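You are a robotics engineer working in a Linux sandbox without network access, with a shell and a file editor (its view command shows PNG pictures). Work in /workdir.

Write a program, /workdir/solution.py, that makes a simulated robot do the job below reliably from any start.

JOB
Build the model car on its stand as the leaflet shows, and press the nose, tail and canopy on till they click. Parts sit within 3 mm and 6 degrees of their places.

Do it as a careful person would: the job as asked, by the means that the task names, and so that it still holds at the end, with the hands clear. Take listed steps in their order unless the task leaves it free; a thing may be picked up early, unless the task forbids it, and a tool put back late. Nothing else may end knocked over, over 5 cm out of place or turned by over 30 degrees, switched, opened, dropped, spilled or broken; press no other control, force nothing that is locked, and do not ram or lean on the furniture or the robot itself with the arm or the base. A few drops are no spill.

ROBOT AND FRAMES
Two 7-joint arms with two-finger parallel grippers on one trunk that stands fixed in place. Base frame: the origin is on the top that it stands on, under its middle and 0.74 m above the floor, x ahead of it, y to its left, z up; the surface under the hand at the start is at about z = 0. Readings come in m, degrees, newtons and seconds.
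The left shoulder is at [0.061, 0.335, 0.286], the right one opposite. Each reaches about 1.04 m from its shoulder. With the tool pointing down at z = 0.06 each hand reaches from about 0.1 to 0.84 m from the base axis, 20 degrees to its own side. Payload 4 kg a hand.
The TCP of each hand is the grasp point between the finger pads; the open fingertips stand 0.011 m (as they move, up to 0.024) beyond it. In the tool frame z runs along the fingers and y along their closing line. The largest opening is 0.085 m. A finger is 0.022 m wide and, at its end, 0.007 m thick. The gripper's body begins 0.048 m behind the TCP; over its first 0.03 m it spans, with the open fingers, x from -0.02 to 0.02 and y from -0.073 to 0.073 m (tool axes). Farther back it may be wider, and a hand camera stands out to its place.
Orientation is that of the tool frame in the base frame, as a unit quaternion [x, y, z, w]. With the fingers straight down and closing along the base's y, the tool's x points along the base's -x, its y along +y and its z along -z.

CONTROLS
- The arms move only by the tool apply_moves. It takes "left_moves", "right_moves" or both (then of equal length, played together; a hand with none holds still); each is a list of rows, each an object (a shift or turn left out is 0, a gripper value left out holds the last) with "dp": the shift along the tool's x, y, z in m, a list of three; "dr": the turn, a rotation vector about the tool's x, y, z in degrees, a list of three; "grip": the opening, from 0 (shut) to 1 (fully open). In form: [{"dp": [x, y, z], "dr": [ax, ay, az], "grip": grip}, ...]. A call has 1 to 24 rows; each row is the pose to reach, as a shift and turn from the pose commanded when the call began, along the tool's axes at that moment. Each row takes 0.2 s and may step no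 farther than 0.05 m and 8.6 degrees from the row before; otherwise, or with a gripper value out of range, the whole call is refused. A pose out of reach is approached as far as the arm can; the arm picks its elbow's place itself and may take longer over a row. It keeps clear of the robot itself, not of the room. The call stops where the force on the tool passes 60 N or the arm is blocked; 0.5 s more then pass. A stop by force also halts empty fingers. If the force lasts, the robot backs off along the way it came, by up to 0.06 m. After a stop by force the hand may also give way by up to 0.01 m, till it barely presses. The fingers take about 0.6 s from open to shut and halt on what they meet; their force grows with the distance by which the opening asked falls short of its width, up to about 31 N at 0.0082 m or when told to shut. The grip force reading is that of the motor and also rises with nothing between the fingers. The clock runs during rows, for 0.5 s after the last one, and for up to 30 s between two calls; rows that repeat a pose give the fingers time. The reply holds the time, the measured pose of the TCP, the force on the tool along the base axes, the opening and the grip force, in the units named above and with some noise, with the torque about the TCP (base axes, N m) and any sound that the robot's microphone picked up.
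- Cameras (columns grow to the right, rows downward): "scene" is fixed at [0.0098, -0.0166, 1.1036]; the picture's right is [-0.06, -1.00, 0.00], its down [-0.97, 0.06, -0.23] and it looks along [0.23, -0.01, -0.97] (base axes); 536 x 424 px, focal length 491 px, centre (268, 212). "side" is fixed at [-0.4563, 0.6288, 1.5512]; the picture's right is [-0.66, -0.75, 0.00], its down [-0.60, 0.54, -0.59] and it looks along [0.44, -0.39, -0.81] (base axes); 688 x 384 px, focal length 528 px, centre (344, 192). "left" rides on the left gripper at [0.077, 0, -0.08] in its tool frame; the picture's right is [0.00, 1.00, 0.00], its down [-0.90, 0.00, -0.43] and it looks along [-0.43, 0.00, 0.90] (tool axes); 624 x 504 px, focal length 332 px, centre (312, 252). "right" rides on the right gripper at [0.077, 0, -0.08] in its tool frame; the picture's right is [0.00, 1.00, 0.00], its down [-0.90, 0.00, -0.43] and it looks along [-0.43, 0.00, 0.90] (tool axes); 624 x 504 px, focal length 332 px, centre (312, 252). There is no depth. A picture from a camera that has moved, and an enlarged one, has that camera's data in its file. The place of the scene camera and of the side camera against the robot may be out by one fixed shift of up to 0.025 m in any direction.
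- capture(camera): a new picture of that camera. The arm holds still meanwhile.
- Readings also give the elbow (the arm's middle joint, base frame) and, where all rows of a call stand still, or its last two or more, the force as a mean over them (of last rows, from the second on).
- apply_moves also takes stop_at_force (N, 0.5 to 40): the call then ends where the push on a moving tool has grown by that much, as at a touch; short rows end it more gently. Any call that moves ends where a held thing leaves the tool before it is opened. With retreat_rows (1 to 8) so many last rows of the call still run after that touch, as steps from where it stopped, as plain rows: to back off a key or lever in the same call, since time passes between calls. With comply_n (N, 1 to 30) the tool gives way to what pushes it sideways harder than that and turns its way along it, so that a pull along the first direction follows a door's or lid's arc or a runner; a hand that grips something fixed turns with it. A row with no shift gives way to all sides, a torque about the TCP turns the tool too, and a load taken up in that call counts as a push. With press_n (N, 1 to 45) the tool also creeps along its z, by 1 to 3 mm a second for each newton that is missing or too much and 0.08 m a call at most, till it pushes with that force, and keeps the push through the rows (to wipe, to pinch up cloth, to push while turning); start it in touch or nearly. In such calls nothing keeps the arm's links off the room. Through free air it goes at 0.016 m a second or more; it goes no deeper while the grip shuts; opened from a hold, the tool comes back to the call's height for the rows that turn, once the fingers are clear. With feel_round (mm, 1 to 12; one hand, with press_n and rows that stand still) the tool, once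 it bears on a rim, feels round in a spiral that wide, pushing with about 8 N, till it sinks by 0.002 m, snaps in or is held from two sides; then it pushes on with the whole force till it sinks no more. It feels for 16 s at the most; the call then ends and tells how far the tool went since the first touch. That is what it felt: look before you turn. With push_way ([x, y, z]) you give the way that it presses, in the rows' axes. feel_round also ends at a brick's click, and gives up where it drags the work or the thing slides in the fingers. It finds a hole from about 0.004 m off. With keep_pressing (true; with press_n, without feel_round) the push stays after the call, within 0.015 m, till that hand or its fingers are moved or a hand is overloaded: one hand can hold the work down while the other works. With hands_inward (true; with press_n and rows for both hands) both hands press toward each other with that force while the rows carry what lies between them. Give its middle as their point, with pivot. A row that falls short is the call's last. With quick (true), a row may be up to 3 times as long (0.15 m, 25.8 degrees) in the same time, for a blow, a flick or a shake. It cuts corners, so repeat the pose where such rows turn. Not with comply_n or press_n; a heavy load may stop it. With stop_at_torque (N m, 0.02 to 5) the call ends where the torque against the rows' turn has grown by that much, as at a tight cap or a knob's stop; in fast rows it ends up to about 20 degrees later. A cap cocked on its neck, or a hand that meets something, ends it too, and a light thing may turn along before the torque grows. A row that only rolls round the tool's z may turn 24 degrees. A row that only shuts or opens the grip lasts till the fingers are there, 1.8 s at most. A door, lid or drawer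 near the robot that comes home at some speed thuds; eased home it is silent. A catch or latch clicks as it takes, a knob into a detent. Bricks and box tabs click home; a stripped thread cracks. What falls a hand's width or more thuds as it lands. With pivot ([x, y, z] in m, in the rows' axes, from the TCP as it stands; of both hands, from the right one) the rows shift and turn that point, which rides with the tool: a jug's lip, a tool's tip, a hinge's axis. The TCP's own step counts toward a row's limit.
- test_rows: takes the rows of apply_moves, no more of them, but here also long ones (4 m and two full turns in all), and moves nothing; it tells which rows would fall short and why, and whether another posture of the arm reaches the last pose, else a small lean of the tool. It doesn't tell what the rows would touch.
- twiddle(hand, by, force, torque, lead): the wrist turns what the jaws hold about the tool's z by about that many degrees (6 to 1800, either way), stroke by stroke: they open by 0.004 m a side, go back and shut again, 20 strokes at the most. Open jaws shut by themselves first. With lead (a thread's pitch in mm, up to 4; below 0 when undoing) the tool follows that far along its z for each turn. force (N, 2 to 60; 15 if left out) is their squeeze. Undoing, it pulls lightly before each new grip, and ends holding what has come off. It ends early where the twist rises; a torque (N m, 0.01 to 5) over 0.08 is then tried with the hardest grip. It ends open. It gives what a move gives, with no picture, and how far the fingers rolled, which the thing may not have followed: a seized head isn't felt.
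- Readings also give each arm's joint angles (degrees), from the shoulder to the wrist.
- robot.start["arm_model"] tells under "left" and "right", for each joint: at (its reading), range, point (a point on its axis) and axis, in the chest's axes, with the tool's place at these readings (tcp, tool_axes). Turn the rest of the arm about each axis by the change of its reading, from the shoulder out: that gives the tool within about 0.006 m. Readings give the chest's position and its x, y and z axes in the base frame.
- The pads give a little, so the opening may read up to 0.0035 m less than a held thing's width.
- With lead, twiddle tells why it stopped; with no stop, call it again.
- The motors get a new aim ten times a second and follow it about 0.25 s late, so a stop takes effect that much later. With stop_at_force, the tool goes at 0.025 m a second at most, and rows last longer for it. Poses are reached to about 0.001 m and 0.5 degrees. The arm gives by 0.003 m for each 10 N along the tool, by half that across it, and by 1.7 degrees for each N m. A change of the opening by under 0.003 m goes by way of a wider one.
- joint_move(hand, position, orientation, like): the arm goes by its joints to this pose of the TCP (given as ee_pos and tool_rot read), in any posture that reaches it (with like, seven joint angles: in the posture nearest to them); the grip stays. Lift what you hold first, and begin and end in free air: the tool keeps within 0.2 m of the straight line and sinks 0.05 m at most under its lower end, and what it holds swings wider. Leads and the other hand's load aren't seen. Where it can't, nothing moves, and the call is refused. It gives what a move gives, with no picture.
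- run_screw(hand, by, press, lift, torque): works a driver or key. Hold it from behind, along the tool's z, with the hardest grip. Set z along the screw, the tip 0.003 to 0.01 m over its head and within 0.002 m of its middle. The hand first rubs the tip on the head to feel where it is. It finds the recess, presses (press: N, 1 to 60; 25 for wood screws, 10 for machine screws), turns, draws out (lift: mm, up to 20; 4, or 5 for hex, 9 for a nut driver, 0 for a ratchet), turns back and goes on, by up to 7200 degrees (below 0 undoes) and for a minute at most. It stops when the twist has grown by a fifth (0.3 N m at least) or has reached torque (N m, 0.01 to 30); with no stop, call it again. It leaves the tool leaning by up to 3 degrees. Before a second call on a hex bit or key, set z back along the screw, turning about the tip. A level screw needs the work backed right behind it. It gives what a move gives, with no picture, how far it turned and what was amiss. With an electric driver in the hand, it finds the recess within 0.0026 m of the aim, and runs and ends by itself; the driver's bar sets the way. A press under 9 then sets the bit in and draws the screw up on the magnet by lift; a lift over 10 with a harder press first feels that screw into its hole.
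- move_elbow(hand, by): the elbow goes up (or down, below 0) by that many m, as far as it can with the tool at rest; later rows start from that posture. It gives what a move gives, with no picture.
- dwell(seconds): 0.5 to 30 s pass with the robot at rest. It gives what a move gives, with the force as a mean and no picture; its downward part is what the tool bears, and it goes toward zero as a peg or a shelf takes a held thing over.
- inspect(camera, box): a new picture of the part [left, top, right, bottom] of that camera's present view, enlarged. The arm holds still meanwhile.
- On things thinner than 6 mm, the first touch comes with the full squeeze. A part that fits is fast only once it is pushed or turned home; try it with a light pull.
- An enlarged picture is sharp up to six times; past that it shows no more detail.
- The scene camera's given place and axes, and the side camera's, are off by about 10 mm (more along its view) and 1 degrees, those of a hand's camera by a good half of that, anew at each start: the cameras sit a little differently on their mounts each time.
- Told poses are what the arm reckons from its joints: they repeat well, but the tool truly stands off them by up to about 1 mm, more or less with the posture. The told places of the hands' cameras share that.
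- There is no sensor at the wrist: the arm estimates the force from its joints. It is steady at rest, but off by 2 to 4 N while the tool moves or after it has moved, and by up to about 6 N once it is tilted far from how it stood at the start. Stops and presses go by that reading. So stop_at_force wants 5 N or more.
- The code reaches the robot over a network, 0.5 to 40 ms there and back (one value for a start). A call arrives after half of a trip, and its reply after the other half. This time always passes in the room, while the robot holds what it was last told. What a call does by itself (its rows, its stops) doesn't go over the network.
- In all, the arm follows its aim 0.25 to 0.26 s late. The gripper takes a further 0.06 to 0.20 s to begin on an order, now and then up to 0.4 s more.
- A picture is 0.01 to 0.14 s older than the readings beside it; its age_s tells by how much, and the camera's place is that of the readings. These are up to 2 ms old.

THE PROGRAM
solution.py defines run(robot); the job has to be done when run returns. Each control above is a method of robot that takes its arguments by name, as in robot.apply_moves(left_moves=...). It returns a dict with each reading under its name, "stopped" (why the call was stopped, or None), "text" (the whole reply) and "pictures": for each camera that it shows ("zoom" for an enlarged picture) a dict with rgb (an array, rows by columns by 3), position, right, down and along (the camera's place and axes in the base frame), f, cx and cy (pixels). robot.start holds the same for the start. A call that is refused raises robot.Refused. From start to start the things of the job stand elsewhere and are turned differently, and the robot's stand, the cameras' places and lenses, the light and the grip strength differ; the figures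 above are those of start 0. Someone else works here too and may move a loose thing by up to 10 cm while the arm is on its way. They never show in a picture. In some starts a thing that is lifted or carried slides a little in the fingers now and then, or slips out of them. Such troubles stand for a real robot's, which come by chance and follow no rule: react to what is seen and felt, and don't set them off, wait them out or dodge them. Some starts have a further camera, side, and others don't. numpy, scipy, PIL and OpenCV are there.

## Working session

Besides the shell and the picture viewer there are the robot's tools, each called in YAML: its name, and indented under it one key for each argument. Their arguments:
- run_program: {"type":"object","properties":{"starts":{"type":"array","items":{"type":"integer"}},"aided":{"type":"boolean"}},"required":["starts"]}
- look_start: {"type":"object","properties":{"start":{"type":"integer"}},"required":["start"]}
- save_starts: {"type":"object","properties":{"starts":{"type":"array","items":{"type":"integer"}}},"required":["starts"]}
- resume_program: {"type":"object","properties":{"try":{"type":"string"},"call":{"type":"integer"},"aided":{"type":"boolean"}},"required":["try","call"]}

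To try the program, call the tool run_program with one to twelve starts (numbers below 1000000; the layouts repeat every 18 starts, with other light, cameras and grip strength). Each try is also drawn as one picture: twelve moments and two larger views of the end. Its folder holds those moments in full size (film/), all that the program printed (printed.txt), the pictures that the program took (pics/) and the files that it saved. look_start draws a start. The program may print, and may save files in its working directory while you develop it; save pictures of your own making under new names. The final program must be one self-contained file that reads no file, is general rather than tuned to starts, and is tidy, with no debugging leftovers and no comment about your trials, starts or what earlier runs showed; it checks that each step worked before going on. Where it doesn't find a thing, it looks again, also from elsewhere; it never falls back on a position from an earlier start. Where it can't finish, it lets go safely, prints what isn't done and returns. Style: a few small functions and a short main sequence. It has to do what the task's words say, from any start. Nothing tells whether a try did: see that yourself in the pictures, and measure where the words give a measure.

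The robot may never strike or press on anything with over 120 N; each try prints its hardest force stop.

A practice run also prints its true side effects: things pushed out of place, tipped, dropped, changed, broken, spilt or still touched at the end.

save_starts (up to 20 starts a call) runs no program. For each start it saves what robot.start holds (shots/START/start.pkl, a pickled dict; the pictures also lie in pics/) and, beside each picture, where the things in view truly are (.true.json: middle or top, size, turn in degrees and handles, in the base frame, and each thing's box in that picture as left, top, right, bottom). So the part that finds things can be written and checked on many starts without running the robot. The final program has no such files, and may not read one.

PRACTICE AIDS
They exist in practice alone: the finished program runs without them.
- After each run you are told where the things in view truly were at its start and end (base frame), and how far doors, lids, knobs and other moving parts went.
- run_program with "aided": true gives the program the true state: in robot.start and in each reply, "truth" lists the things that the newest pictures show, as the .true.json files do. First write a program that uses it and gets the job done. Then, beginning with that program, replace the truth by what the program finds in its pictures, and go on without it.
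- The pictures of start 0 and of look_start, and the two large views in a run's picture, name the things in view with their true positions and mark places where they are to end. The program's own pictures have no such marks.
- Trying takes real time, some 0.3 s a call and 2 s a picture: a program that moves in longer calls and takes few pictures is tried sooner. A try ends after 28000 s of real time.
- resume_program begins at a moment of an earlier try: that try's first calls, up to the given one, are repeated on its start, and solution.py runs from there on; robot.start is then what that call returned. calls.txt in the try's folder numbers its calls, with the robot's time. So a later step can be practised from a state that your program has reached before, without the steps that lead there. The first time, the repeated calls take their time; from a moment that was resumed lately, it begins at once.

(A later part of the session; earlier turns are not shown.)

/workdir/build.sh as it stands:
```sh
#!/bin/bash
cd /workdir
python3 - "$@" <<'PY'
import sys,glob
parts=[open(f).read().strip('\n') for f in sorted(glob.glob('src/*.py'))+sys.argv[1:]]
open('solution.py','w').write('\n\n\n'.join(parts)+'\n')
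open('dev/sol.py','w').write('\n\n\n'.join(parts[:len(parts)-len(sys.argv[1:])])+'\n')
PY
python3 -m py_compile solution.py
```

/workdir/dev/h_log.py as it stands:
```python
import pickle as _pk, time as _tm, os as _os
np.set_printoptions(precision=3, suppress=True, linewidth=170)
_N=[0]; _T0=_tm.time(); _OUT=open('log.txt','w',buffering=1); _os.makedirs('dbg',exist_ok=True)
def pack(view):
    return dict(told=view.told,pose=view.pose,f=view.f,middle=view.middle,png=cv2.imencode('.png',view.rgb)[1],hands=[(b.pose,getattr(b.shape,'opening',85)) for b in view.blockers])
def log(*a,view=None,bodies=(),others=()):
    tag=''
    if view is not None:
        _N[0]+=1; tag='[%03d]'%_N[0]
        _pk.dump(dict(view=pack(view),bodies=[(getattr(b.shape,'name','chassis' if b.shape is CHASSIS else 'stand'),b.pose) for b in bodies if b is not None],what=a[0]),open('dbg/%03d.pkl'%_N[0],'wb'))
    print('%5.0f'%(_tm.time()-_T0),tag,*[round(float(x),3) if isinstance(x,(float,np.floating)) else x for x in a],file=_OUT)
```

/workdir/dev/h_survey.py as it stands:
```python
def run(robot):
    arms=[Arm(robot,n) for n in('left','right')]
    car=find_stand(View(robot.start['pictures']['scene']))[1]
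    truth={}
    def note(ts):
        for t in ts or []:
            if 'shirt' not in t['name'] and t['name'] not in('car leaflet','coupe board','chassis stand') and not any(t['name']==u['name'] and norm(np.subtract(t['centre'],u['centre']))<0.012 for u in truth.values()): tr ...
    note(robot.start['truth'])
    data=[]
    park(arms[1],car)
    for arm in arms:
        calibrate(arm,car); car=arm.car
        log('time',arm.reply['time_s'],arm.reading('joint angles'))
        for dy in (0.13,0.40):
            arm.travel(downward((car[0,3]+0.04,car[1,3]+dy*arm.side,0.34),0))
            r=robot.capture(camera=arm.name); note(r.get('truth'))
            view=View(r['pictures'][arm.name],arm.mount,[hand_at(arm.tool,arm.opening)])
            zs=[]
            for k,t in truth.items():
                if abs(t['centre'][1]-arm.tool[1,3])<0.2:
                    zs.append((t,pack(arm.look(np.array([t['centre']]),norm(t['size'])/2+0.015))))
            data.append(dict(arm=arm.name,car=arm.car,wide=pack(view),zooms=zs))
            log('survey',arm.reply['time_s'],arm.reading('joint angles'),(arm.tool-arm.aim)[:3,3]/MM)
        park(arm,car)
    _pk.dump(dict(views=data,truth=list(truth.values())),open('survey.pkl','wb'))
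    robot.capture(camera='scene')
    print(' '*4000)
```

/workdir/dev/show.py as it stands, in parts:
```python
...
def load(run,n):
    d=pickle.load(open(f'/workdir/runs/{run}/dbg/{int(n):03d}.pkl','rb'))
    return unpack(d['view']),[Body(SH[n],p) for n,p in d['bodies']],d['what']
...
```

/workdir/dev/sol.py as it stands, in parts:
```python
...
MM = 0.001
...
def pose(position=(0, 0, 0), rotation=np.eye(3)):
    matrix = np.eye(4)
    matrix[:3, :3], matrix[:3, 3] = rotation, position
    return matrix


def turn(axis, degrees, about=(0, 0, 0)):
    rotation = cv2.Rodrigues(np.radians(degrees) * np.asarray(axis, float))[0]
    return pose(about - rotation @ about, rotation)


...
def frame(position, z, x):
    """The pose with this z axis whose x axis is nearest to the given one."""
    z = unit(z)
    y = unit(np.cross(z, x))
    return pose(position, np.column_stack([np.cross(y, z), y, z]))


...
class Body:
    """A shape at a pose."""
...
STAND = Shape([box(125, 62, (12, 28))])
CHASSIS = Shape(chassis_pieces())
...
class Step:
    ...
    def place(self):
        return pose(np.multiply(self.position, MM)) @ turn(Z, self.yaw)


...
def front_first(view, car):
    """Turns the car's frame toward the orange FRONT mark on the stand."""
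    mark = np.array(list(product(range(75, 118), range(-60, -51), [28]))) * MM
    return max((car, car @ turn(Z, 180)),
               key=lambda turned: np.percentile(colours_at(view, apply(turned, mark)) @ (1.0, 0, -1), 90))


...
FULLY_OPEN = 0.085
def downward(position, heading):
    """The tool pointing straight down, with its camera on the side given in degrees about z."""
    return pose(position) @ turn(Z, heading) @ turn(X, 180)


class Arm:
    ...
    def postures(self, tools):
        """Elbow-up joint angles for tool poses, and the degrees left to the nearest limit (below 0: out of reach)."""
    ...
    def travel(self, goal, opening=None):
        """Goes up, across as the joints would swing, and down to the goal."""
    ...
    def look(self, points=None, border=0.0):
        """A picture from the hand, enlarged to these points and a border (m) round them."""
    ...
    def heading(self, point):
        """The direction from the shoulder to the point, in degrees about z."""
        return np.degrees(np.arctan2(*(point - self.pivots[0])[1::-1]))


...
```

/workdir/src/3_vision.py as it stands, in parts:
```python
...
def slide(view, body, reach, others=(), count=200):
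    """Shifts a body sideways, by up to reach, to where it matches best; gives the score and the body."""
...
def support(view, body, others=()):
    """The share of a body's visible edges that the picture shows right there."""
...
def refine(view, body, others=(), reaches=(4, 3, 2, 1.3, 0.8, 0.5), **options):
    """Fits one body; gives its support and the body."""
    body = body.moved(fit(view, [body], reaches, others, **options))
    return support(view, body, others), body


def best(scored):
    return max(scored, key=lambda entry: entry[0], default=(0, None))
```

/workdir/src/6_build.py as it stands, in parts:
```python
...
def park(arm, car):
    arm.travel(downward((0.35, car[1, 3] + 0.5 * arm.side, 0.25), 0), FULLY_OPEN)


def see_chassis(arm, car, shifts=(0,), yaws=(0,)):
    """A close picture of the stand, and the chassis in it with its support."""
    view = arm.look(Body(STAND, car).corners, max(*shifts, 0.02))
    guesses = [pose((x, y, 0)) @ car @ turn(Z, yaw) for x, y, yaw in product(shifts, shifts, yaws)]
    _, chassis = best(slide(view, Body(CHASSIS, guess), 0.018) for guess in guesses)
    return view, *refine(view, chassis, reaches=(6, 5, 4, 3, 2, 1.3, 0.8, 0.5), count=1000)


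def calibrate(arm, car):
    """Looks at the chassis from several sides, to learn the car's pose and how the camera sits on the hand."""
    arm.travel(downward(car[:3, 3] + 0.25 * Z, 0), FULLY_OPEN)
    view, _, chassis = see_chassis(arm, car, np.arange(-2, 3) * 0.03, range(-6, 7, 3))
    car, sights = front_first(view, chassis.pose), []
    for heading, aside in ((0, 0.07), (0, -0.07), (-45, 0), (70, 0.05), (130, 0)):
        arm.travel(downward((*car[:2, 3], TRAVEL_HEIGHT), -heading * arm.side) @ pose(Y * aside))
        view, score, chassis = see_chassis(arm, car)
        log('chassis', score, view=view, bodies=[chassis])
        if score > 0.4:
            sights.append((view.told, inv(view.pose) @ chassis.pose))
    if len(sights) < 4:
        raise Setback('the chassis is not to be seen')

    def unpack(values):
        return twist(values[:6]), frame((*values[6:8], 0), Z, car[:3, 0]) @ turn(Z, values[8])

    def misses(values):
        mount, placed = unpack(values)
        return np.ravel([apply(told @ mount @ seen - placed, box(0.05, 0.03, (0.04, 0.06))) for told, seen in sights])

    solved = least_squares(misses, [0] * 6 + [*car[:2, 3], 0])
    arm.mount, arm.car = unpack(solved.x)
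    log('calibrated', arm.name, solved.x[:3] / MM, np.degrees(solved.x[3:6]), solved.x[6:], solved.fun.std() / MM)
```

View /workdir/v/a.png

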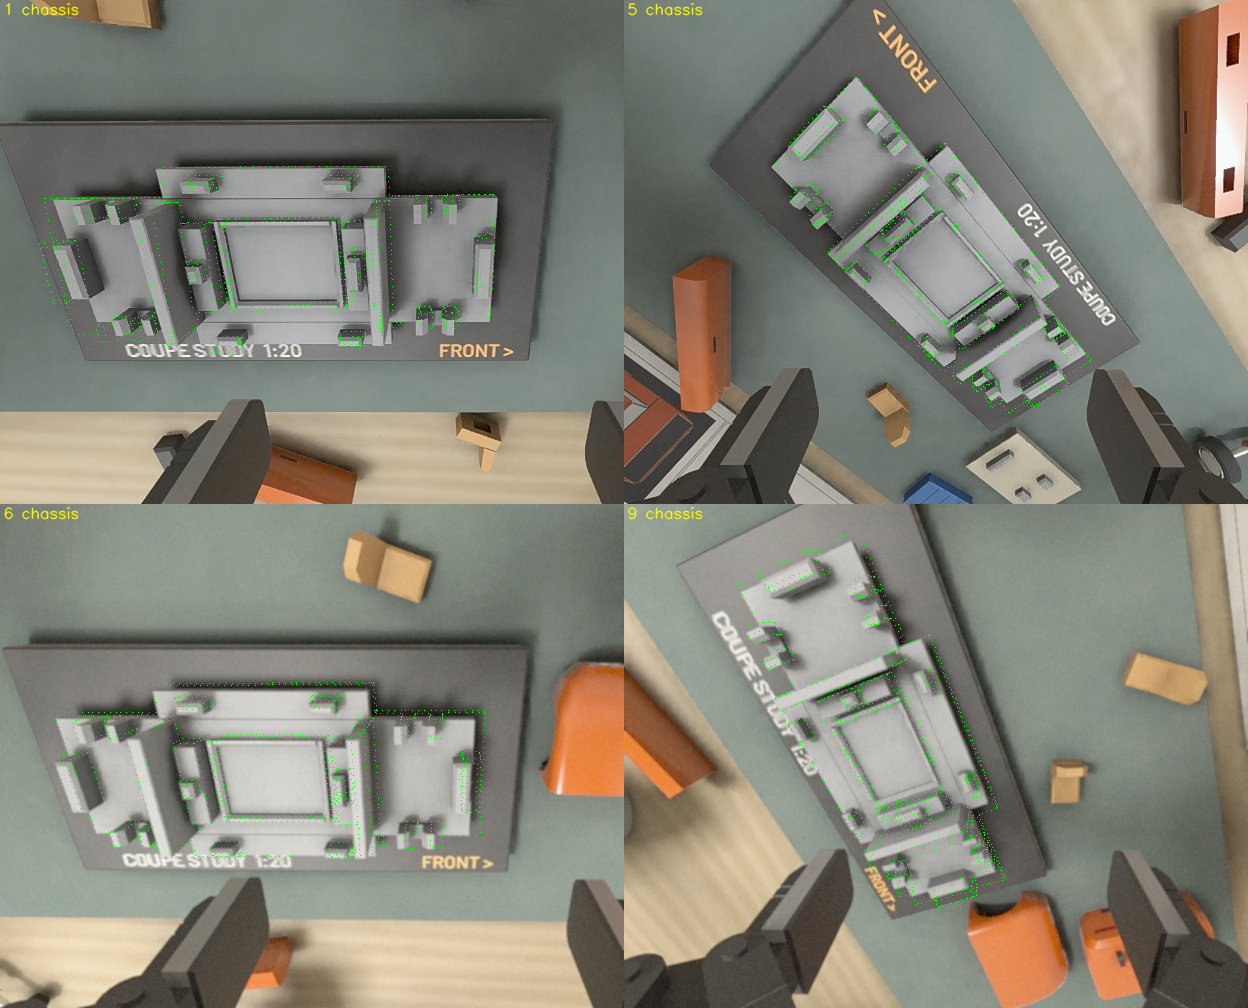

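```bash
cd /workdir && python3 - <<'E'
s=open('src/3_vision.py').read()
s=s.replace('''def best(scored):
    return max(scored, key=lambda entry: entry[0], default=(0, None))''','''def leading(scored, count):
    return sorted(scored, key=lambda entry: -entry[0])[:count]


def best(scored):
    return (leading(scored, 1) or [(0, None)])[0]


def match(view, guesses, reach, others=(), tries=3, **options):
    """The best fit that these guesses at a body lead to, with its support."""
    slid = leading((slide(view, guess, reach, others) for guess in guesses), tries)
    return best(refine(view, body, others, **options) for _, body in slid)''')
open('src/3_vision.py','w').write(s)
s=open('src/6_build.py').read()
a=s.index("def see_chassis"); b=s.index("def calibrate")
s=s[:a]+'''def levelled(car):
    return frame((*car[:2, 3], 0), Z, car[:3, 0])


def match_chassis(view, car):
    guesses = [pose(Z * z * MM) @ car @ turn(Z, yaw) for z in range(-16, 17, 4) for yaw in (-4, -2, 0, 2, 4)]
    return match(view, [Body(CHASSIS, guess) for guess in guesses], 0.025, count=1000)


def find_car(arm, rough):
    """The car's pose as seen from above its rough place."""
    arm.travel(downward(rough[:3, 3] + 0.25 * Z, 0), FULLY_OPEN)
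    view, shifts = arm.look(Body(STAND, rough).corners, 0.06), np.arange(-2, 3) * 0.03
    guesses = [pose((x, y, 0)) @ rough @ turn(Z, yaw) for x, y, yaw in product(shifts, shifts, (-4, 0, 4))]
    slid = leading((slide(view, Body(CHASSIS, guess), 0.018) for guess in guesses), 3)
    _, chassis = best(match_chassis(view, body.pose) for _, body in slid)
    log('car', _, view=view, bodies=[chassis])
    return front_first(view, chassis.pose)


'''+s[b:]
a=s.index("    arm.travel(downward(car[:3, 3] + 0.25"); b=s.index("    for heading, aside")
s=s[:a]+"    car, sights = levelled(find_car(arm, car)), []\n"+s[b:]
s=s.replace('''        view, score, chassis = see_chassis(arm, car)
''','''        view = arm.look(Body(STAND, car).corners, 0.02)
        score, chassis = match_chassis(view, car)
''')
s=s.replace("frame((*values[6:8], 0), Z, car[:3, 0]) @ turn(Z, values[8])","pose((*values[6:8], 0)) @ car @ turn(Z, values[8])").replace("[0] * 6 + [*car[:2, 3], 0]","np.zeros(9)").replace("score > 0.4","score > 0.5")
open('src/6_build.py','w').write(s)
E
./build.sh dev/h_log.py dev/h_survey.py; cd dev; python3 - <<'E'
from show import *
import time
rg=np.random.default_rng(0)
for run,c,ns in (('006_start0',(0.305,-0.095,0),range(1,6)),('006_start8',(0.255,-0.045,0),range(1,11))):
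  for n in ns:
    v,b,_=load(run,n); t=time.time()
    print(n,[round(match_chassis(v,pose(c+rg.normal(size=3)*(.005,.005,0))@turn(Z,-90+rg.normal()))[0],2) for k in range(3)],round(time.time()-t,1))
E
```

```text
1 [np.float64(0.77), np.float64(0.77), np.float64(0.77)] 2.3
2 [np.float64(0.75), np.float64(0.75), np.float64(0.75)] 1.6
3 [np.float64(0.72), np.float64(0.72), np.float64(0.72)] 1.8
4 [np.float64(0.76), np.float64(0.76), np.float64(0.76)] 1.6
5 [np.float64(0.72), np.float64(0.72), np.float64(0.72)] 1.4
1 [np.float64(0.74), np.float64(0.74), np.float64(0.74)] 1.9
2 [np.float64(0.72), np.float64(0.72), np.float64(0.72)] 1.6
3 [np.float64(0.66), np.float64(0.66), np.float64(0.66)] 2.0
4 [np.float64(0.74), np.float64(0.74), np.float64(0.53)] 1.3
5 [np.float64(0.7), np.float64(0.7), np.float64(0.71)] 1.9
6 [np.float64(0.66), np.float64(0.66), np.float64(0.66)] 1.5
7 [np.float64(0.63), np.float64(0.64), np.float64(0.64)] 1.4
8 [np.float64(0.63), np.float64(0.63), np.float64(0.63)] 1.4
9 [np.float64(0.65), np.float64(0.65), np.float64(0.65)] 1.4
10 [np.float64(0.64), np.float64(0.64), np.float64(0.64)] 1.2
```

```bash
cd /workdir && python3 - <<'E'
s=open('src/6_build.py').read()
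s=s.replace("0.025, count=1000)","0.025, tries=5, count=1000)").replace("least_squares(misses, np.zeros(9))","least_squares(misses, np.zeros(9), loss='soft_l1', f_scale=0.2 * MM)")
open('src/6_build.py','w').write(s)
s=open('dev/h_survey.py').read()
s=s.replace("        park(arm,car)\n    _pk","""        for k,t in truth.items():
            c=np.array(t['centre'])
            if (c[1]-car[1,3])*arm.side<0: continue
            T=downward((np.clip(c[0],0.2,car[0,3]+0.12),c[1],0.16),arm.heading(c))
            while arm.postures(T)[1][0]<5 and T[0,3]<0.42: T=T@pose(X*0.01)
            try: arm.travel(T)
            except Setback as e: log('fail',e); continue
            close.append((t,pack(arm.look(c[None],norm(t['size'])/2+0.012))))
        park(arm,car)
    _pk""").replace("data=[]","data=[]; close=[]").replace("views=data,","views=data,close=close,")
open('dev/h_survey.py','w').write(s)
E
./build.sh dev/h_log.py dev/h_survey.py
```

```text
(no output)
```

run_program:
  starts: [0,1,2,3,4,5,8,10,11,12,13,17]
  aided: true

```text
start 0: the program ran to its end; ended at 112 s after 84 calls; force stops 0; side effects: none; picture: runs/007_start0/film.png
truly, at the start (base frame, m): wheel set middle [0.213, 0.174, 0.024], turned 70.0 degrees; model seat middle [0.414, -0.031, 0.027], turned -96.0 degrees; side panel middle [0.457, -0.156, 0.03], turned -144.0 degrees; wheel set middle [0.319, 0.339, 0.018], turned 87.0 degrees; model seat middle [0.167, -0.194, 0.009], turned 66.0 degrees; side panel middle [0.148, -0.065, 0.018], turned -115.0 degrees; battery block middle [0.456, 0.071, 0.017], turned 100.0 degrees; cabin floor middle [0.381, 0.094, 0.02], turned -87.0 degrees; dashboard middle [0.143, 0.008, 0.01], turned 99.0 degrees; rear wing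 middle [0.383, -0.425, 0.021], turned 111.0 degrees; car nose middle [0.208, -0.319, 0.03], turned 84.0 degrees; car tail middle [0.434, -0.526, 0.027], turned 94.0 degrees; canopy middle [0.207, -0.424, 0.027], turned -101.0 degrees; car leaflet middle [0.624, -0.053, 0.133], turned -92.0 degrees; orange t-shirt middle [0.615, -0.452, 0.044], its own corners (two of the hem, then the upper outer ends) [[0.521, -0.46, 0.003], [0.626, -0.433, 0.002], [0.534, -0.581, 0.012], [0.546, -0.392, 0.001]], the middle of its top edge [0.725, -0.484, 0.004], 12% lying open; green t-shirt middle [0.626, 0.279, 0.046], its own corners (two of the hem, then the upper outer ends) [[0.725, 0.237, 0.002], [0.693, 0.255, 0.002], [0.723, 0.319, 0.031], [0.722, 0.305, 0.004]], the middle of its top edge [0.568, 0.301, 0.079], 13% lying open
truly, at the end (base frame, m): wheel set middle [0.213, 0.174, 0.024], turned 70.0 degrees; model seat middle [0.414, -0.031, 0.027], turned -96.0 degrees; side panel middle [0.457, -0.156, 0.03], turned -144.0 degrees; wheel set middle [0.319, 0.339, 0.018], turned 87.0 degrees; model seat middle [0.167, -0.194, 0.009], turned 66.0 degrees; side panel middle [0.148, -0.065, 0.018], turned -115.0 degrees; battery block middle [0.456, 0.071, 0.017], turned 100.0 degrees; cabin floor middle [0.381, 0.094, 0.02], turned -87.0 degrees; dashboard middle [0.143, 0.008, 0.01], turned 99.0 degrees; rear wing middle [0.383, -0.425, 0.021], turned 111.0 degrees; car nose middle [0.208, -0.319, 0.03], turned 84.0 degrees; car tail middle [0.434, -0.526, 0.027], turned 94.0 degrees; canopy middle [0.207, -0.424, 0.027], turned -101.0 degrees; green t-shirt middle [0.626, 0.279, 0.046], its own corners (two of the hem, then the upper outer ends) [[0.725, 0.237,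 0.002], [0.693, 0.255, 0.002], [0.723, 0.319, 0.031], [0.722, 0.305, 0.004]], the middle of its top edge [0.568, 0.301, 0.079], 13% lying open; orange t-shirt middle [0.615, -0.452, 0.044], its own corners (two of the hem, then the upper outer ends) [[0.521, -0.46, 0.003], [0.626, -0.433, 0.002], [0.534, -0.581, 0.012], [0.546, -0.392, 0.001]], the middle of its top edge [0.725, -0.484, 0.004], 12% lying open

start 1: the program ran to its end; ended at 108 s after 82 calls; force stops 0; side effects: none; picture: runs/007_start1/film.png
truly, at the start (base frame, m): wheel set middle [0.425, 0.311, 0.029], turned -90.0 degrees; model seat middle [0.414, 0.232, 0.027], turned -123.0 degrees; side panel middle [0.362, -0.195, 0.03], turned 0.0 degrees; wheel set middle [0.288, 0.47, 0.018], turned 62.0 degrees; model seat middle [0.377, 0.387, 0.015], turned 167.0 degrees; side panel middle [0.436, -0.025, 0.03], turned 163.0 degrees; battery block middle [0.451, 0.373, 0.012], turned 57.0 degrees; cabin floor middle [0.431, 0.122, 0.02], turned -170.0 degrees; dashboard middle [0.327, 0.202, 0.022], turned 14.0 degrees; rear wing middle [0.41, -0.348, 0.021], turned -170.0 degrees; car nose middle [0.176, -0.135, 0.026], turned 19.0 degrees; car tail middle [0.182, -0.281, 0.029], turned 178.0 degrees; canopy middle [0.214, -0.419, 0.025], turned 84.0 degrees; chassis stand middle [0.305, -0.045, 0.04], turned -90.0 degrees; coupe board middle [0.345, -0.045, 0.008], turned -90.0 degrees; car leaflet middle [0.634, -0.008, 0.133], turned -90.0 degrees
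truly, at the end (base frame, m): wheel set middle [0.425, 0.311, 0.029], turned -90.0 degrees; model seat middle [0.414, 0.232, 0.027], turned -123.0 degrees; side panel middle [0.362, -0.195, 0.03], turned 0.0 degrees; wheel set middle [0.288, 0.47, 0.018], turned 62.0 degrees; model seat middle [0.377, 0.387, 0.015], turned 167.0 degrees; side panel middle [0.436, -0.025, 0.03], turned 163.0 degrees; battery block middle [0.451, 0.373, 0.012], turned 57.0 degrees; cabin floor middle [0.431, 0.122, 0.02], turned -170.0 degrees; dashboard middle [0.327, 0.202, 0.022], turned 14.0 degrees; rear wing middle [0.41, -0.348, 0.021], turned -170.0 degrees; car nose middle [0.176, -0.135, 0.026], turned 19.0 degrees; car tail middle [0.182, -0.281, 0.029], turned 178.0 degrees; canopy middle [0.214, -0.419, 0.025], turned 84.0 degrees; green t-shirt middle [0.627, 0.329, 0.046], its own corners (two of the hem, then the upper outer ends) [[0.725, 0.286, 0.002], [0.693, 0.305, 0.002], [0.724, 0.369, 0.031], [0.723, 0.355, 0.004]], the middle of its top edge [0.568, 0.35, 0.079], 13% lying open; orange t-shirt middle [0.615, -0.402, 0.044], its own corners (two of the hem, then the upper outer ends) [[0.521, -0.41, 0.003], [0.625, -0.383, 0.002], [0.534, -0.531, 0.012], [0.546, -0.343, 0.001]], the middle of its top edge [0.725, -0.434, 0.004], 12% lying open

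start 2: the program ran to its end; ended at 112 s after 84 calls; force stops 0; side effects: none; picture: runs/007_start2/film.png
truly, at the start (base frame, m): wheel set middle [0.428, 0.521, 0.024], turned -165.0 degrees; model seat middle [0.478, 0.384, 0.027], turned 168.0 degrees; side panel middle [0.472, 0.156, 0.03], turned 76.0 degrees; wheel set middle [0.301, 0.402, 0.03], turned 6.0 degrees; model seat middle [0.166, 0.288, 0.014], turned 13.0 degrees; side panel middle [0.167, 0.001, 0.018], turned 106.0 degrees; battery block middle [0.327, 0.549, 0.005], turned 128.0 degrees; cabin floor middle [0.153, 0.404, 0.008], turned 103.0 degrees; dashboard middle [0.164, 0.183, 0.01], turned -93.0 degrees; rear wing middle [0.332, -0.21, 0.021], turned -160.0 degrees; car nose middle [0.227, -0.123, 0.03], turned 178.0 degrees; car tail middle [0.454, -0.151, 0.033], turned 39.0 degrees; canopy middle [0.208, -0.236, 0.027], turned 162.0 degrees; car leaflet middle [0.627, 0.113, 0.133], turned -89.0 degrees; chassis stand middle [0.305, 0.105, 0.04], turned -90.0 degrees; coupe board middle [0.345, 0.105, 0.008], turned -90.0 degrees
truly, at the end (base frame, m): wheel set middle [0.428, 0.521, 0.024], turned -165.0 degrees; model seat middle [0.478, 0.384, 0.027], turned 168.0 degrees; side panel middle [0.472, 0.156, 0.03], turned 76.0 degrees; wheel set middle [0.301, 0.402, 0.03], turned 6.0 degrees; model seat middle [0.166, 0.288, 0.014], turned 13.0 degrees; side panel middle [0.167, 0.001, 0.018], turned 106.0 degrees; battery block middle [0.327, 0.549, 0.005], turned 128.0 degrees; cabin floor middle [0.153, 0.404, 0.008], turned 103.0 degrees; dashboard middle [0.164, 0.183, 0.01], turned -93.0 degrees; rear wing middle [0.332, -0.21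, 0.021], turned -160.0 degrees; car nose middle [0.227, -0.123, 0.03], turned 178.0 degrees; car tail middle [0.454, -0.151, 0.033], turned 39.0 degrees; canopy middle [0.208, -0.236, 0.027], turned 162.0 degrees; green t-shirt middle [0.627, 0.479, 0.046], its own corners (two of the hem, then the upper outer ends) [[0.725, 0.436, 0.002], [0.693, 0.455, 0.002], [0.724, 0.519, 0.031], [0.723, 0.505, 0.004]], the middle of its top edge [0.568, 0.5, 0.079], 13% lying open; orange t-shirt middle [0.615, -0.252, 0.044], its own corners (two of the hem, then the upper outer ends) [[0.521, -0.26, 0.003], [0.625, -0.233, 0.002], [0.534, -0.381, 0.012], [0.546, -0.193, 0.001]], the middle of its top edge [0.725, -0.284, 0.004], 12% lying open

start 3: the program ran to its end; ended at 112 s after 82 calls; force stops 0; side effects: none; picture: runs/007_start3/film.png
truly, at the start (base frame, m): wheel set middle [0.152, 0.374, 0.018], turned 165.0 degrees; model seat middle [0.139, 0.275, 0.015], turned 1.0 degrees; side panel middle [0.154, -0.052, 0.018], turned -53.0 degrees; wheel set middle [0.344, 0.341, 0.03], turned -167.0 degrees; model seat middle [0.147, 0.034, 0.015], turned -76.0 degrees; side panel middle [0.466, 0.121, 0.03], turned -94.0 degrees; battery block middle [0.359, 0.175, 0.017], turned -180.0 degrees; cabin floor middle [0.259, 0.353, 0.02], turned 103.0 degrees; dashboard middle [0.134, 0.198, 0.01], turned -164.0 degrees; rear wing middle [0.453, -0.327, 0.021], turned -80.0 degrees; car nose middle [0.368, -0.42, 0.026], turned 138.0 degrees; car tail middle [0.346, -0.212, 0.033], turned 167.0 degrees; canopy middle [0.21, -0.279, 0.027], turned -24.0 degrees; car leaflet middle [0.619, -0.019, 0.133], turned -91.0 degrees; coupe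 board middle [0.345, 0.005, 0.008], turned -90.0 degrees; chassis stand middle [0.305, 0.005, 0.04], turned -90.0 degrees
truly, at the end (base frame, m): wheel set middle [0.152, 0.374, 0.018], turned 165.0 degrees; model seat middle [0.139, 0.275, 0.015], turned 1.0 degrees; side panel middle [0.154, -0.052, 0.018], turned -53.0 degrees; wheel set middle [0.344, 0.341, 0.03], turned -167.0 degrees; model seat middle [0.147, 0.034, 0.015], turned -76.0 degrees; side panel middle [0.466, 0.121, 0.03], turned -94.0 degrees; battery block middle [0.359, 0.175, 0.017], turned -180.0 degrees; cabin floor middle [0.259, 0.353, 0.02], turned 103.0 degrees; dashboard middle [0.134, 0.198, 0.01], turned -164.0 degrees; rear wing middle [0.453, -0.327, 0.021], turned -80.0 degrees; car nose middle [0.368, -0.42, 0.026], turned 138.0 degrees; car tail middle [0.346, -0.212, 0.033], turned 167.0 degrees; canopy middle [0.21, -0.279, 0.027], turned -24.0 degrees; green t-shirt middle [0.627, 0.379, 0.046], its own corners (two of the hem, then the upper outer ends) [[0.725, 0.336, 0.002], [0.693, 0.355, 0.002], [0.724, 0.419, 0.031], [0.723, 0.405, 0.004]], the middle of its top edge [0.568, 0.4, 0.079], 13% lying open; orange t-shirt middle [0.615, -0.352, 0.044], its own corners (two of the hem, then the upper outer ends) [[0.521, -0.36, 0.003], [0.625, -0.333, 0.002], [0.534, -0.481, 0.012], [0.546, -0.293, 0.001]], the middle of its top edge [0.725, -0.384, 0.004], 12% lying open

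start 4: the program ran to its end; ended at 108 s after 83 calls; force stops 0; side effects: none; picture: runs/007_start4/film.png
truly, at the start (base frame, m): wheel set middle [0.419, 0.253, 0.018], turned -38.0 degrees; model seat middle [0.4, 0.006, 0.027], turned 109.0 degrees; side panel middle [0.322, -0.01, 0.03], turned -19.0 degrees; wheel set middle [0.205, -0.098, 0.03], turned -177.0 degrees; model seat middle [0.32, 0.119, 0.027], turned 146.0 degrees; side panel middle [0.162, -0.406, 0.024], turned 45.0 degrees; battery block middle [0.116, -0.098, 0.005], turned -49.0 degrees; cabin floor middle [0.26, 0.214, 0.018], turned 109.0 degrees; dashboard middle [0.341, 0.2, 0.022], turned 171.0 degrees; rear wing middle [0.444, -0.252, 0.021], turned 103.0 degrees; car nose middle [0.443, -0.578, 0.03], turned -174.0 degrees; car tail middle [0.389, -0.454, 0.033], turned -90.0 degrees; canopy middle [0.28, -0.403, 0.027], turned -120.0 degrees; orange t-shirt middle [0.615, -0.552, 0.044], its own corners (two of the hem, then the upper outer ends) [[0.521, -0.56, 0.003], [0.625, -0.533, 0.002], [0.534, -0.681, 0.012], [0.546, -0.493, 0.001]], the middle of its top edge [0.725, -0.584, 0.004], 12% lying open; car leaflet middle [0.629, -0.202, 0.133], turned -91.0 degrees; chassis stand middle [0.305, -0.195, 0.04], turned -90.0 degrees
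truly, at the end (base frame, m): wheel set middle [0.419, 0.253, 0.018], turned -38.0 degrees; model seat middle [0.4, 0.006, 0.027], turned 109.0 degrees; side panel middle [0.322, -0.01, 0.03], turned -19.0 degrees; wheel set middle [0.205, -0.098, 0.03], turned -177.0 degrees; model seat middle [0.32, 0.119, 0.027], turned 146.0 degrees; side panel middle [0.162, -0.406, 0.024], turned 45.0 degrees; battery block middle [0.116, -0.098, 0.005], turned -49.0 degrees; cabin floor middle [0.26, 0.214, 0.018], turned 109.0 degrees; dashboard middle [0.341, 0.2, 0.022], turned 171.0 degrees; rear wing middle [0.444, -0.252, 0.021], turned 103.0 degrees; car nose middle [0.443, -0.578, 0.03], turned -174.0 degrees; car tail middle [0.389, -0.454, 0.033], turned -90.0 degrees; canopy middle [0.28, -0.403, 0.027], turned -120.0 degrees; green t-shirt middle [0.627, 0.179, 0.046], its own corners (two of the hem, then the upper outer ends) [[0.725, 0.136, 0.002], [0.693, 0.155, 0.002], [0.724, 0.219, 0.031], [0.723, 0.205, 0.004]], the middle of its top edge [0.568, 0.2, 0.079], 13% lying open; orange t-shirt middle [0.615, -0.552, 0.044], its own corners (two of the hem, then the upper outer ends) [[0.521, -0.56, 0.003], [0.625, -0.533, 0.002], [0.534, -0.681, 0.012], [0.546, -0.493, 0.001]], the middle of its top edge [0.725, -0.584, 0.004], 12% lying open

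start 5: the program ran to its end; ended at 108 s after 84 calls; force stops 0; side effects: none; picture: runs/007_start5/film.png
truly, at the start (base frame, m): wheel set middle [0.463, 0.328, 0.024], turned -154.0 degrees; model seat middle [0.202, 0.119, 0.027], turned 16.0 degrees; side panel middle [0.285, 0.101, 0.03], turned 67.0 degrees; wheel set middle [0.397, 0.208, 0.03], turned 89.0 degrees; model seat middle [0.372, 0.339, 0.009], turned -7.0 degrees; side panel middle [0.428, -0.158, 0.03], turned -129.0 degrees; battery block middle [0.463, 0.124, 0.017], turned 38.0 degrees; cabin floor middle [0.204, 0.196, 0.02], turned -7.0 degrees; dashboard middle [0.163, 0.008, 0.01], turned -160.0 degrees; rear wing middle [0.417, -0.285, 0.021], turned 75.0 degrees; car nose middle [0.389, -0.394, 0.03], turned -159.0 degrees; car tail middle [0.314, -0.515, 0.029], turned -176.0 degrees; canopy middle [0.151, -0.124, 0.015], turned 106.0 degrees; car leaflet middle [0.62, -0.095, 0.133], turned -90.0 degrees; green t-shirt middle [0.626, 0.279, 0.046], its own corners (two of the hem, then the upper outer ends) [[0.725, 0.237, 0.002], [0.693, 0.255, 0.002], [0.723, 0.319, 0.031], [0.722, 0.305, 0.004]], the middle of its top edge [0.568, 0.301, 0.079], 13% lying open; chassis stand middle [0.305, -0.095, 0.04], turned -90.0 degrees
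truly, at the end (base frame, m): wheel set middle [0.463, 0.328, 0.024], turned -154.0 degrees; model seat middle [0.202, 0.119, 0.027], turned 16.0 degrees; side panel middle [0.285, 0.101, 0.03], turned 67.0 degrees; wheel set middle [0.397, 0.208, 0.03], turned 89.0 degrees; model seat middle [0.372, 0.339, 0.009], turned -7.0 degrees; side panel middle [0.428, -0.158, 0.03], turned -129.0 degrees; battery block middle [0.463, 0.124, 0.017], turned 38.0 degrees; cabin floor middle [0.204, 0.196, 0.02], turned -7.0 degrees; dashboard middle [0.163, 0.008, 0.01], turned -160.0 degrees; rear wing middle [0.417, -0.285, 0.021], turned 75.0 degrees; car nose middle [0.389, -0.394, 0.03], turned -159.0 degrees; car tail middle [0.314, -0.515, 0.029], turned -176.0 degrees; canopy middle [0.151, -0.124, 0.015], turned 106.0 degrees; green t-shirt middle [0.626, 0.279, 0.046], its own corners (two of the hem, then the upper outer ends) [[0.725, 0.237, 0.002], [0.693, 0.255, 0.002], [0.723, 0.319, 0.031], [0.722, 0.305, 0.004]], the middle of its top edge [0.568, 0.301, 0.079], 13% lying open; orange t-shirt middle [0.615, -0.452, 0.044], its own corners (two of the hem, then the upper outer ends) [[0.521, -0.46, 0.003], [0.626, -0.433, 0.002], [0.534, -0.581, 0.012], [0.546, -0.392, 0.001]], the middle of its top edge [0.725, -0.484, 0.004], 12% lying open

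start 8: the program ran to its end; ended at 107 s after 85 calls; force stops 0; side effects: none; picture: runs/007_start8/film.png
truly, at the start (base frame, m): wheel set middle [0.408, 0.342, 0.03], turned 77.0 degrees; model seat middle [0.35, -0.105, 0.027], turned -108.0 degrees; side panel middle [0.384, 0.076, 0.03], turned -31.0 degrees; wheel set middle [0.091, 0.2, 0.018], turned 125.0 degrees; model seat middle [0.416, -0.061, 0.027], turned 145.0 degrees; side panel middle [0.105, 0.024, 0.018], turned -80.0 degrees; battery block middle [0.383, 0.202, 0.017], turned 66.0 degrees; cabin floor middle [0.261, 0.239, 0.02], turned -23.0 degrees; dashboard middle [0.276, 0.366, 0.018], turned -173.0 degrees; rear wing middle [0.387, -0.342, 0.021], turned -175.0 degrees; car nose middle [0.279, -0.23, 0.03], turned -1.0 degrees; car tail middle [0.37, -0.255, 0.033], turned -90.0 degrees; canopy middle [0.286, -0.449, 0.026], turned 153.0 degrees; car leaflet middle [0.563, -0.037, 0.133], turned -89.0 degrees; orange t-shirt middle [0.565, -0.402, 0.044], its own corners (two of the hem, then the upper outer ends) [[0.471, -0.41, 0.003], [0.576, -0.383, 0.002], [0.484, -0.531, 0.012], [0.496, -0.342, 0.001]], the middle of its top edge [0.675, -0.434, 0.004], 12% lying open; green t-shirt middle [0.576, 0.329, 0.046], its own corners (two of the hem, then the upper outer ends) [[0.675, 0.287, 0.002], [0.643, 0.305, 0.002], [0.673, 0.369, 0.031], [0.672, 0.355, 0.004]], the middle of its top edge [0.518, 0.351, 0.079], 13% lying open
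truly, at the end (base frame, m): wheel set middle [0.408, 0.342, 0.03], turned 77.0 degrees; model seat middle [0.35, -0.105, 0.027], turned -108.0 degrees; side panel middle [0.384, 0.076, 0.03], turned -31.0 degrees; wheel set middle [0.091, 0.2, 0.018], turned 125.0 degrees; model seat middle [0.416, -0.061, 0.027], turned 145.0 degrees; side panel middle [0.105, 0.024, 0.018], turned -80.0 degrees; battery block middle [0.383, 0.202, 0.017], turned 66.0 degrees; cabin floor middle [0.261, 0.239, 0.02], turned -23.0 degrees; dashboard middle [0.276, 0.366, 0.018], turned -173.0 degrees; rear wing middle [0.387, -0.342, 0.021], turned -175.0 degrees; car nose middle [0.279, -0.23, 0.03], turned -1.0 degrees; car tail middle [0.37, -0.255, 0.033], turned -90.0 degrees; canopy middle [0.286, -0.449, 0.026], turned 153.0 degrees; green t-shirt middle [0.576, 0.329, 0.046], its own corners (two of the hem, then the upper outer ends) [[0.675, 0.287, 0.002], [0.643, 0.305, 0.002], [0.673, 0.369, 0.031], [0.672, 0.355, 0.004]], the middle of its top edge [0.518, 0.351, 0.079], 13% lying open; orange t-shirt middle [0.565, -0.402, 0.044], its own corners (two of the hem, then the upper outer ends) [[0.471, -0.41, 0.003], [0.576, -0.383, 0.002], [0.484, -0.531, 0.012], [0.496, -0.342, 0.001]], the middle of its top edge [0.675, -0.434, 0.004], 12% lying open

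start 10: the program ran to its end; ended at 114 s after 82 calls; force stops 0; side effects: none; picture: runs/007_start10/film.png
truly, at the start (base frame, m): wheel set middle [0.388, 0.454, 0.018], turned 103.0 degrees; model seat middle [0.466, 0.432, 0.009], turned -172.0 degrees; side panel middle [0.169, 0.054, 0.025], turned 159.0 degrees; wheel set middle [0.212, 0.4, 0.024], turned 92.0 degrees; model seat middle [0.164, -0.051, 0.014], turned 27.0 degrees; side panel middle [0.488, -0.094, 0.03], turned -79.0 degrees; battery block middle [0.085, 0.122, 0.005], turned -172.0 degrees; cabin floor middle [0.269, 0.243, 0.02], turned 20.0 degrees; dashboard middle [0.415, 0.242, 0.022], turned -43.0 degrees; rear wing middle [0.384, -0.384, 0.016], turned 6.0 degrees; car nose middle [0.207, -0.201, 0.03], turned 144.0 degrees; car tail middle [0.422, -0.148, 0.033], turned -173.0 degrees; canopy middle [0.208, -0.394, 0.024], turned 30.0 degrees; car leaflet middle [0.619, 0.017, 0.133], turned -90.0 degrees; green t-shirt middle [0.626, 0.379, 0.046], its own corners (two of the hem, then the upper outer ends) [[0.725, 0.337, 0.002], [0.693, 0.355, 0.002], [0.723, 0.419, 0.031], [0.722, 0.405, 0.004]], the middle of its top edge [0.568, 0.401, 0.079], 13% lying open; coupe board middle [0.345, 0.005, 0.008], turned -90.0 degrees
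truly, at the end (base frame, m): wheel set middle [0.388, 0.454, 0.018], turned 103.0 degrees; model seat middle [0.466, 0.432, 0.009], turned -172.0 degrees; side panel middle [0.169, 0.054, 0.025], turned 159.0 degrees; wheel set middle [0.212, 0.4, 0.024], turned 92.0 degrees; model seat middle [0.164, -0.051, 0.014], turned 27.0 degrees; side panel middle [0.488, -0.094, 0.03], turned -79.0 degrees; battery block middle [0.085, 0.122, 0.005], turned -172.0 degrees; cabin floor middle [0.269, 0.243, 0.02], turned 20.0 degrees; dashboard middle [0.415, 0.242, 0.022], turned -43.0 degrees; rear wing middle [0.384, -0.384, 0.016], turned 6.0 degrees; car nose middle [0.207, -0.201, 0.03], turned 144.0 degrees; car tail middle [0.422, -0.148, 0.033], turned -173.0 degrees; canopy middle [0.208, -0.394, 0.024], turned 30.0 degrees; green t-shirt middle [0.626, 0.379, 0.046], its own corners (two of the hem, then the upper outer ends) [[0.725, 0.337, 0.002], [0.693, 0.355, 0.002], [0.723, 0.419, 0.031], [0.722, 0.405, 0.004]], the middle of its top edge [0.568, 0.401, 0.079], 13% lying open; orange t-shirt middle [0.615, -0.352, 0.044], its own corners (two of the hem, then the upper outer ends) [[0.521, -0.36, 0.003], [0.626, -0.333, 0.002], [0.534, -0.481, 0.012], [0.546, -0.292, 0.001]], the middle of its top edge [0.725, -0.384, 0.004], 12% lying open

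start 11: the program ran to its end; ended at 111 s after 80 calls; force stops 0; side effects: none; picture: runs/007_start11/film.png
truly, at the start (base frame, m): wheel set middle [0.452, 0.183, 0.03], turned 68.0 degrees; model seat middle [0.214, 0.433, 0.009], turned -172.0 degrees; side panel middle [0.219, 0.175, 0.03], turned -176.0 degrees; wheel set middle [0.44, 0.258, 0.03], turned 95.0 degrees; model seat middle [0.21, -0.025, 0.027], turned 148.0 degrees; side panel middle [0.432, -0.103, 0.03], turned -30.0 degrees; battery block middle [0.339, 0.317, 0.017], turned 117.0 degrees; cabin floor middle [0.38, 0.456, 0.008], turned 96.0 degrees; dashboard middle [0.201, 0.357, 0.022], turned -34.0 degrees; rear wing middle [0.464, -0.33, 0.021], turned -113.0 degrees; car nose middle [0.16, -0.177, 0.025], turned -49.0 degrees; car tail middle [0.344, -0.328, 0.033], turned 75.0 degrees; canopy middle [0.187, -0.345, 0.025], turned -80.0 degrees; car leaflet middle [0.62, 0.005, 0.133], turned -90.0 degrees; chassis stand middle [0.305, 0.005, 0.04], turned -90.0 degrees; coupe board middle [0.345, 0.005, 0.008], turned -90.0 degrees
truly, at the end (base frame, m): wheel set middle [0.452, 0.183, 0.03], turned 68.0 degrees; model seat middle [0.214, 0.433, 0.009], turned -172.0 degrees; side panel middle [0.219, 0.175, 0.03], turned -176.0 degrees; wheel set middle [0.44, 0.258, 0.03], turned 95.0 degrees; model seat middle [0.21, -0.025, 0.027], turned 148.0 degrees; side panel middle [0.432, -0.103, 0.03], turned -30.0 degrees; battery block middle [0.339, 0.317, 0.017], turned 117.0 degrees; cabin floor middle [0.38, 0.456, 0.008], turned 96.0 degrees; dashboard middle [0.201, 0.357, 0.022], turned -34.0 degrees; rear wing middle [0.464, -0.33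, 0.021], turned -113.0 degrees; car nose middle [0.16, -0.177, 0.025], turned -49.0 degrees; car tail middle [0.344, -0.328, 0.033], turned 75.0 degrees; canopy middle [0.187, -0.345, 0.025], turned -80.0 degrees; green t-shirt middle [0.626, 0.379, 0.046], its own corners (two of the hem, then the upper outer ends) [[0.725, 0.337, 0.002], [0.693, 0.355, 0.002], [0.723, 0.419, 0.031], [0.722, 0.405, 0.004]], the middle of its top edge [0.568, 0.401, 0.079], 13% lying open; orange t-shirt middle [0.615, -0.352, 0.044], its own corners (two of the hem, then the upper outer ends) [[0.521, -0.36, 0.003], [0.626, -0.333, 0.002], [0.534, -0.481, 0.012], [0.546, -0.292, 0.001]], the middle of its top edge [0.725, -0.384, 0.004], 12% lying open

start 12: the program ran to its end; ended at 106 s after 81 calls; force stops 0; side effects: none; picture: runs/007_start12/film.png
truly, at the start (base frame, m): wheel set middle [0.438, 0.449, 0.018], turned -93.0 degrees; model seat middle [0.447, 0.134, 0.027], turned 168.0 degrees; side panel middle [0.161, 0.187, 0.008], turned -80.0 degrees; wheel set middle [0.449, 0.045, 0.03], turned -59.0 degrees; model seat middle [0.447, 0.191, 0.027], turned -125.0 degrees; side panel middle [0.424, -0.388, 0.03], turned -118.0 degrees; battery block middle [0.267, 0.205, 0.017], turned -94.0 degrees; cabin floor middle [0.27, 0.391, 0.02], turned 113.0 degrees; dashboard middle [0.18, 0.391, 0.018], turned -110.0 degrees; rear wing middle [0.436, -0.289, 0.021], turned -73.0 degrees; car nose middle [0.142, -0.006, 0.018], turned -1.0 degrees; car tail middle [0.214, -0.194, 0.033], turned 163.0 degrees; canopy middle [0.414, -0.177, 0.027], turned -16.0 degrees; car leaflet middle [0.621, -0.014, 0.133], turned -90.0 degrees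; coupe board middle [0.345, 0.005, 0.008], turned -90.0 degrees; chassis stand middle [0.305, 0.005, 0.04], turned -90.0 degrees
truly, at the end (base frame, m): wheel set middle [0.438, 0.449, 0.018], turned -93.0 degrees; model seat middle [0.447, 0.134, 0.027], turned 168.0 degrees; side panel middle [0.161, 0.187, 0.008], turned -80.0 degrees; wheel set middle [0.449, 0.045, 0.03], turned -59.0 degrees; model seat middle [0.447, 0.191, 0.027], turned -125.0 degrees; side panel middle [0.424, -0.388, 0.03], turned -118.0 degrees; battery block middle [0.267, 0.205, 0.017], turned -94.0 degrees; cabin floor middle [0.27, 0.391, 0.02], turned 113.0 degrees; dashboard middle [0.18, 0.391, 0.018], turned -110.0 degrees; rear wing middle [0.436, -0.289, 0.021], turned -73.0 degrees; car nose middle [0.142, -0.006, 0.018], turned -1.0 degrees; car tail middle [0.214, -0.194, 0.033], turned 163.0 degrees; canopy middle [0.414, -0.177, 0.027], turned -16.0 degrees; green t-shirt middle [0.626, 0.379, 0.046], its own corners (two of the hem, then the upper outer ends) [[0.725, 0.337, 0.002], [0.693, 0.355, 0.002], [0.723, 0.419, 0.031], [0.722, 0.405, 0.004]], the middle of its top edge [0.568, 0.401, 0.079], 13% lying open; orange t-shirt middle [0.615, -0.352, 0.044], its own corners (two of the hem, then the upper outer ends) [[0.521, -0.36, 0.003], [0.626, -0.333, 0.002], [0.534, -0.481, 0.012], [0.546, -0.292, 0.001]], the middle of its top edge [0.725, -0.384, 0.004], 12% lying open

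start 13: the program ran to its end; ended at 108 s after 85 calls; force stops 0; side effects: none; picture: runs/007_start13/film.png
truly, at the start (base frame, m): wheel set middle [0.456, 0.204, 0.03], turned 94.0 degrees; model seat middle [0.156, 0.283, 0.015], turned -78.0 degrees; side panel middle [0.456, 0.125, 0.03], turned -21.0 degrees; wheel set middle [0.139, 0.11, 0.018], turned 45.0 degrees; model seat middle [0.472, -0.062, 0.027], turned -66.0 degrees; side panel middle [0.207, -0.398, 0.03], turned -86.0 degrees; battery block middle [0.205, -0.005, 0.017], turned 77.0 degrees; cabin floor middle [0.245, 0.154, 0.02], turned -107.0 degrees; dashboard middle [0.42, 0.32, 0.017], turned -168.0 degrees; rear wing middle [0.426, -0.542, 0.009], turned -93.0 degrees; car nose middle [0.146, -0.19, 0.018], turned 64.0 degrees; car tail middle [0.331, -0.298, 0.033], turned -161.0 degrees; canopy middle [0.446, -0.31, 0.027], turned -66.0 degrees; car leaflet middle [0.624, -0.074, 0.133], turned -91.0 degrees; orange t-shirt middle [0.615, -0.452, 0.044], its own corners (two of the hem, then the upper outer ends) [[0.521, -0.46, 0.003], [0.626, -0.433, 0.002], [0.534, -0.581, 0.012], [0.546, -0.392, 0.001]], the middle of its top edge [0.725, -0.484, 0.004], 12% lying open; green t-shirt middle [0.626, 0.279, 0.046], its own corners (two of the hem, then the upper outer ends) [[0.725, 0.237, 0.002], [0.693, 0.255, 0.002], [0.723, 0.319, 0.031], [0.722, 0.305, 0.004]], the middle of its top edge [0.568, 0.301, 0.079], 13% lying open
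truly, at the end (base frame, m): wheel set middle [0.456, 0.204, 0.03], turned 94.0 degrees; model seat middle [0.156, 0.283, 0.015], turned -78.0 degrees; side panel middle [0.456, 0.125, 0.03], turned -21.0 degrees; wheel set middle [0.139, 0.11, 0.018], turned 45.0 degrees; model seat middle [0.472, -0.062, 0.027], turned -66.0 degrees; side panel middle [0.207, -0.398, 0.03], turned -86.0 degrees; battery block middle [0.205, -0.005, 0.017], turned 77.0 degrees; cabin floor middle [0.245, 0.154, 0.02], turned -107.0 degrees; dashboard middle [0.42, 0.32, 0.017], turned -168.0 degrees; rear wing middle [0.426, -0.542, 0.009], turned -93.0 degrees; car nose middle [0.146, -0.19, 0.018], turned 64.0 degrees; car tail middle [0.331, -0.298, 0.033], turned -161.0 degrees; canopy middle [0.446, -0.31, 0.027], turned -66.0 degrees; green t-shirt middle [0.626, 0.279, 0.046], its own corners (two of the hem, then the upper outer ends) [[0.725, 0.237, 0.002], [0.693, 0.255, 0.002], [0.723, 0.319, 0.031], [0.722, 0.305, 0.004]], the middle of its top edge [0.568, 0.301, 0.079], 13% lying open; orange t-shirt middle [0.615, -0.452, 0.044], its own corners (two of the hem, then the upper outer ends) [[0.521, -0.46, 0.003], [0.626, -0.433, 0.002], [0.534, -0.581, 0.012], [0.546, -0.392, 0.001]], the middle of its top edge [0.725, -0.484, 0.004], 12% lying open

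start 17: the program ran to its end; ended at 116 s after 85 calls; force stops 0; side effects: none; picture: runs/007_start17/film.png
truly, at the start (base frame, m): wheel set middle [0.45, 0.255, 0.03], turned -90.0 degrees; model seat middle [0.457, -0.095, 0.027], turned 55.0 degrees; side panel middle [0.152, 0.081, 0.008], turned 80.0 degrees; wheel set middle [0.354, 0.297, 0.024], turned 7.0 degrees; model seat middle [0.17, 0.169, 0.009], turned 67.0 degrees; side panel middle [0.29, -0.247, 0.03], turned 179.0 degrees; battery block middle [0.414, -0.03, 0.017], turned -99.0 degrees; cabin floor middle [0.252, 0.3, 0.02], turned -17.0 degrees; dashboard middle [0.146, -0.062, 0.01], turned 88.0 degrees; rear wing middle [0.434, -0.523, 0.009], turned 38.0 degrees; car nose middle [0.168, -0.374, 0.025], turned 72.0 degrees; car tail middle [0.372, -0.395, 0.033], turned 75.0 degrees; canopy middle [0.206, -0.475, 0.026], turned 14.0 degrees; orange t-shirt middle [0.615, -0.452, 0.044], its own corners (two of the hem, then the upper outer ends) [[0.521, -0.46, 0.003], [0.626, -0.433, 0.002], [0.534, -0.581, 0.012], [0.546, -0.392, 0.001]], the middle of its top edge [0.725, -0.484, 0.004], 12% lying open; car leaflet middle [0.628, -0.073, 0.133], turned -91.0 degrees; coupe board middle [0.345, -0.095, 0.008], turned -90.0 degrees
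truly, at the end (base frame, m): wheel set middle [0.45, 0.255, 0.03], turned -90.0 degrees; model seat middle [0.457, -0.095, 0.027], turned 55.0 degrees; side panel middle [0.152, 0.081, 0.008], turned 80.0 degrees; wheel set middle [0.354, 0.297, 0.024], turned 7.0 degrees; model seat middle [0.17, 0.169, 0.009], turned 67.0 degrees; side panel middle [0.29, -0.247, 0.03], turned 179.0 degrees; battery block middle [0.414, -0.03, 0.017], turned -99.0 degrees; cabin floor middle [0.252, 0.3, 0.02], turned -17.0 degrees; dashboard middle [0.146, -0.062, 0.01], turned 88.0 degrees; rear wing middle [0.434, -0.523, 0.009], turned 38.0 degrees; car nose middle [0.168, -0.374, 0.025], turned 72.0 degrees; car tail middle [0.372, -0.395, 0.033], turned 75.0 degrees; canopy middle [0.206, -0.475, 0.026], turned 14.0 degrees; green t-shirt middle [0.626, 0.279, 0.046], its own corners (two of the hem, then the upper outer ends) [[0.725, 0.237, 0.002], [0.693, 0.255, 0.002], [0.723, 0.319, 0.031], [0.722, 0.305, 0.004]], the middle of its top edge [0.568, 0.301, 0.079], 13% lying open; orange t-shirt middle [0.615, -0.452, 0.044], its own corners (two of the hem, then the upper outer ends) [[0.521, -0.46, 0.003], [0.626, -0.433, 0.002], [0.534, -0.581, 0.012], [0.546, -0.392, 0.001]], the middle of its top edge [0.725, -0.484, 0.004], 12% lying open
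```

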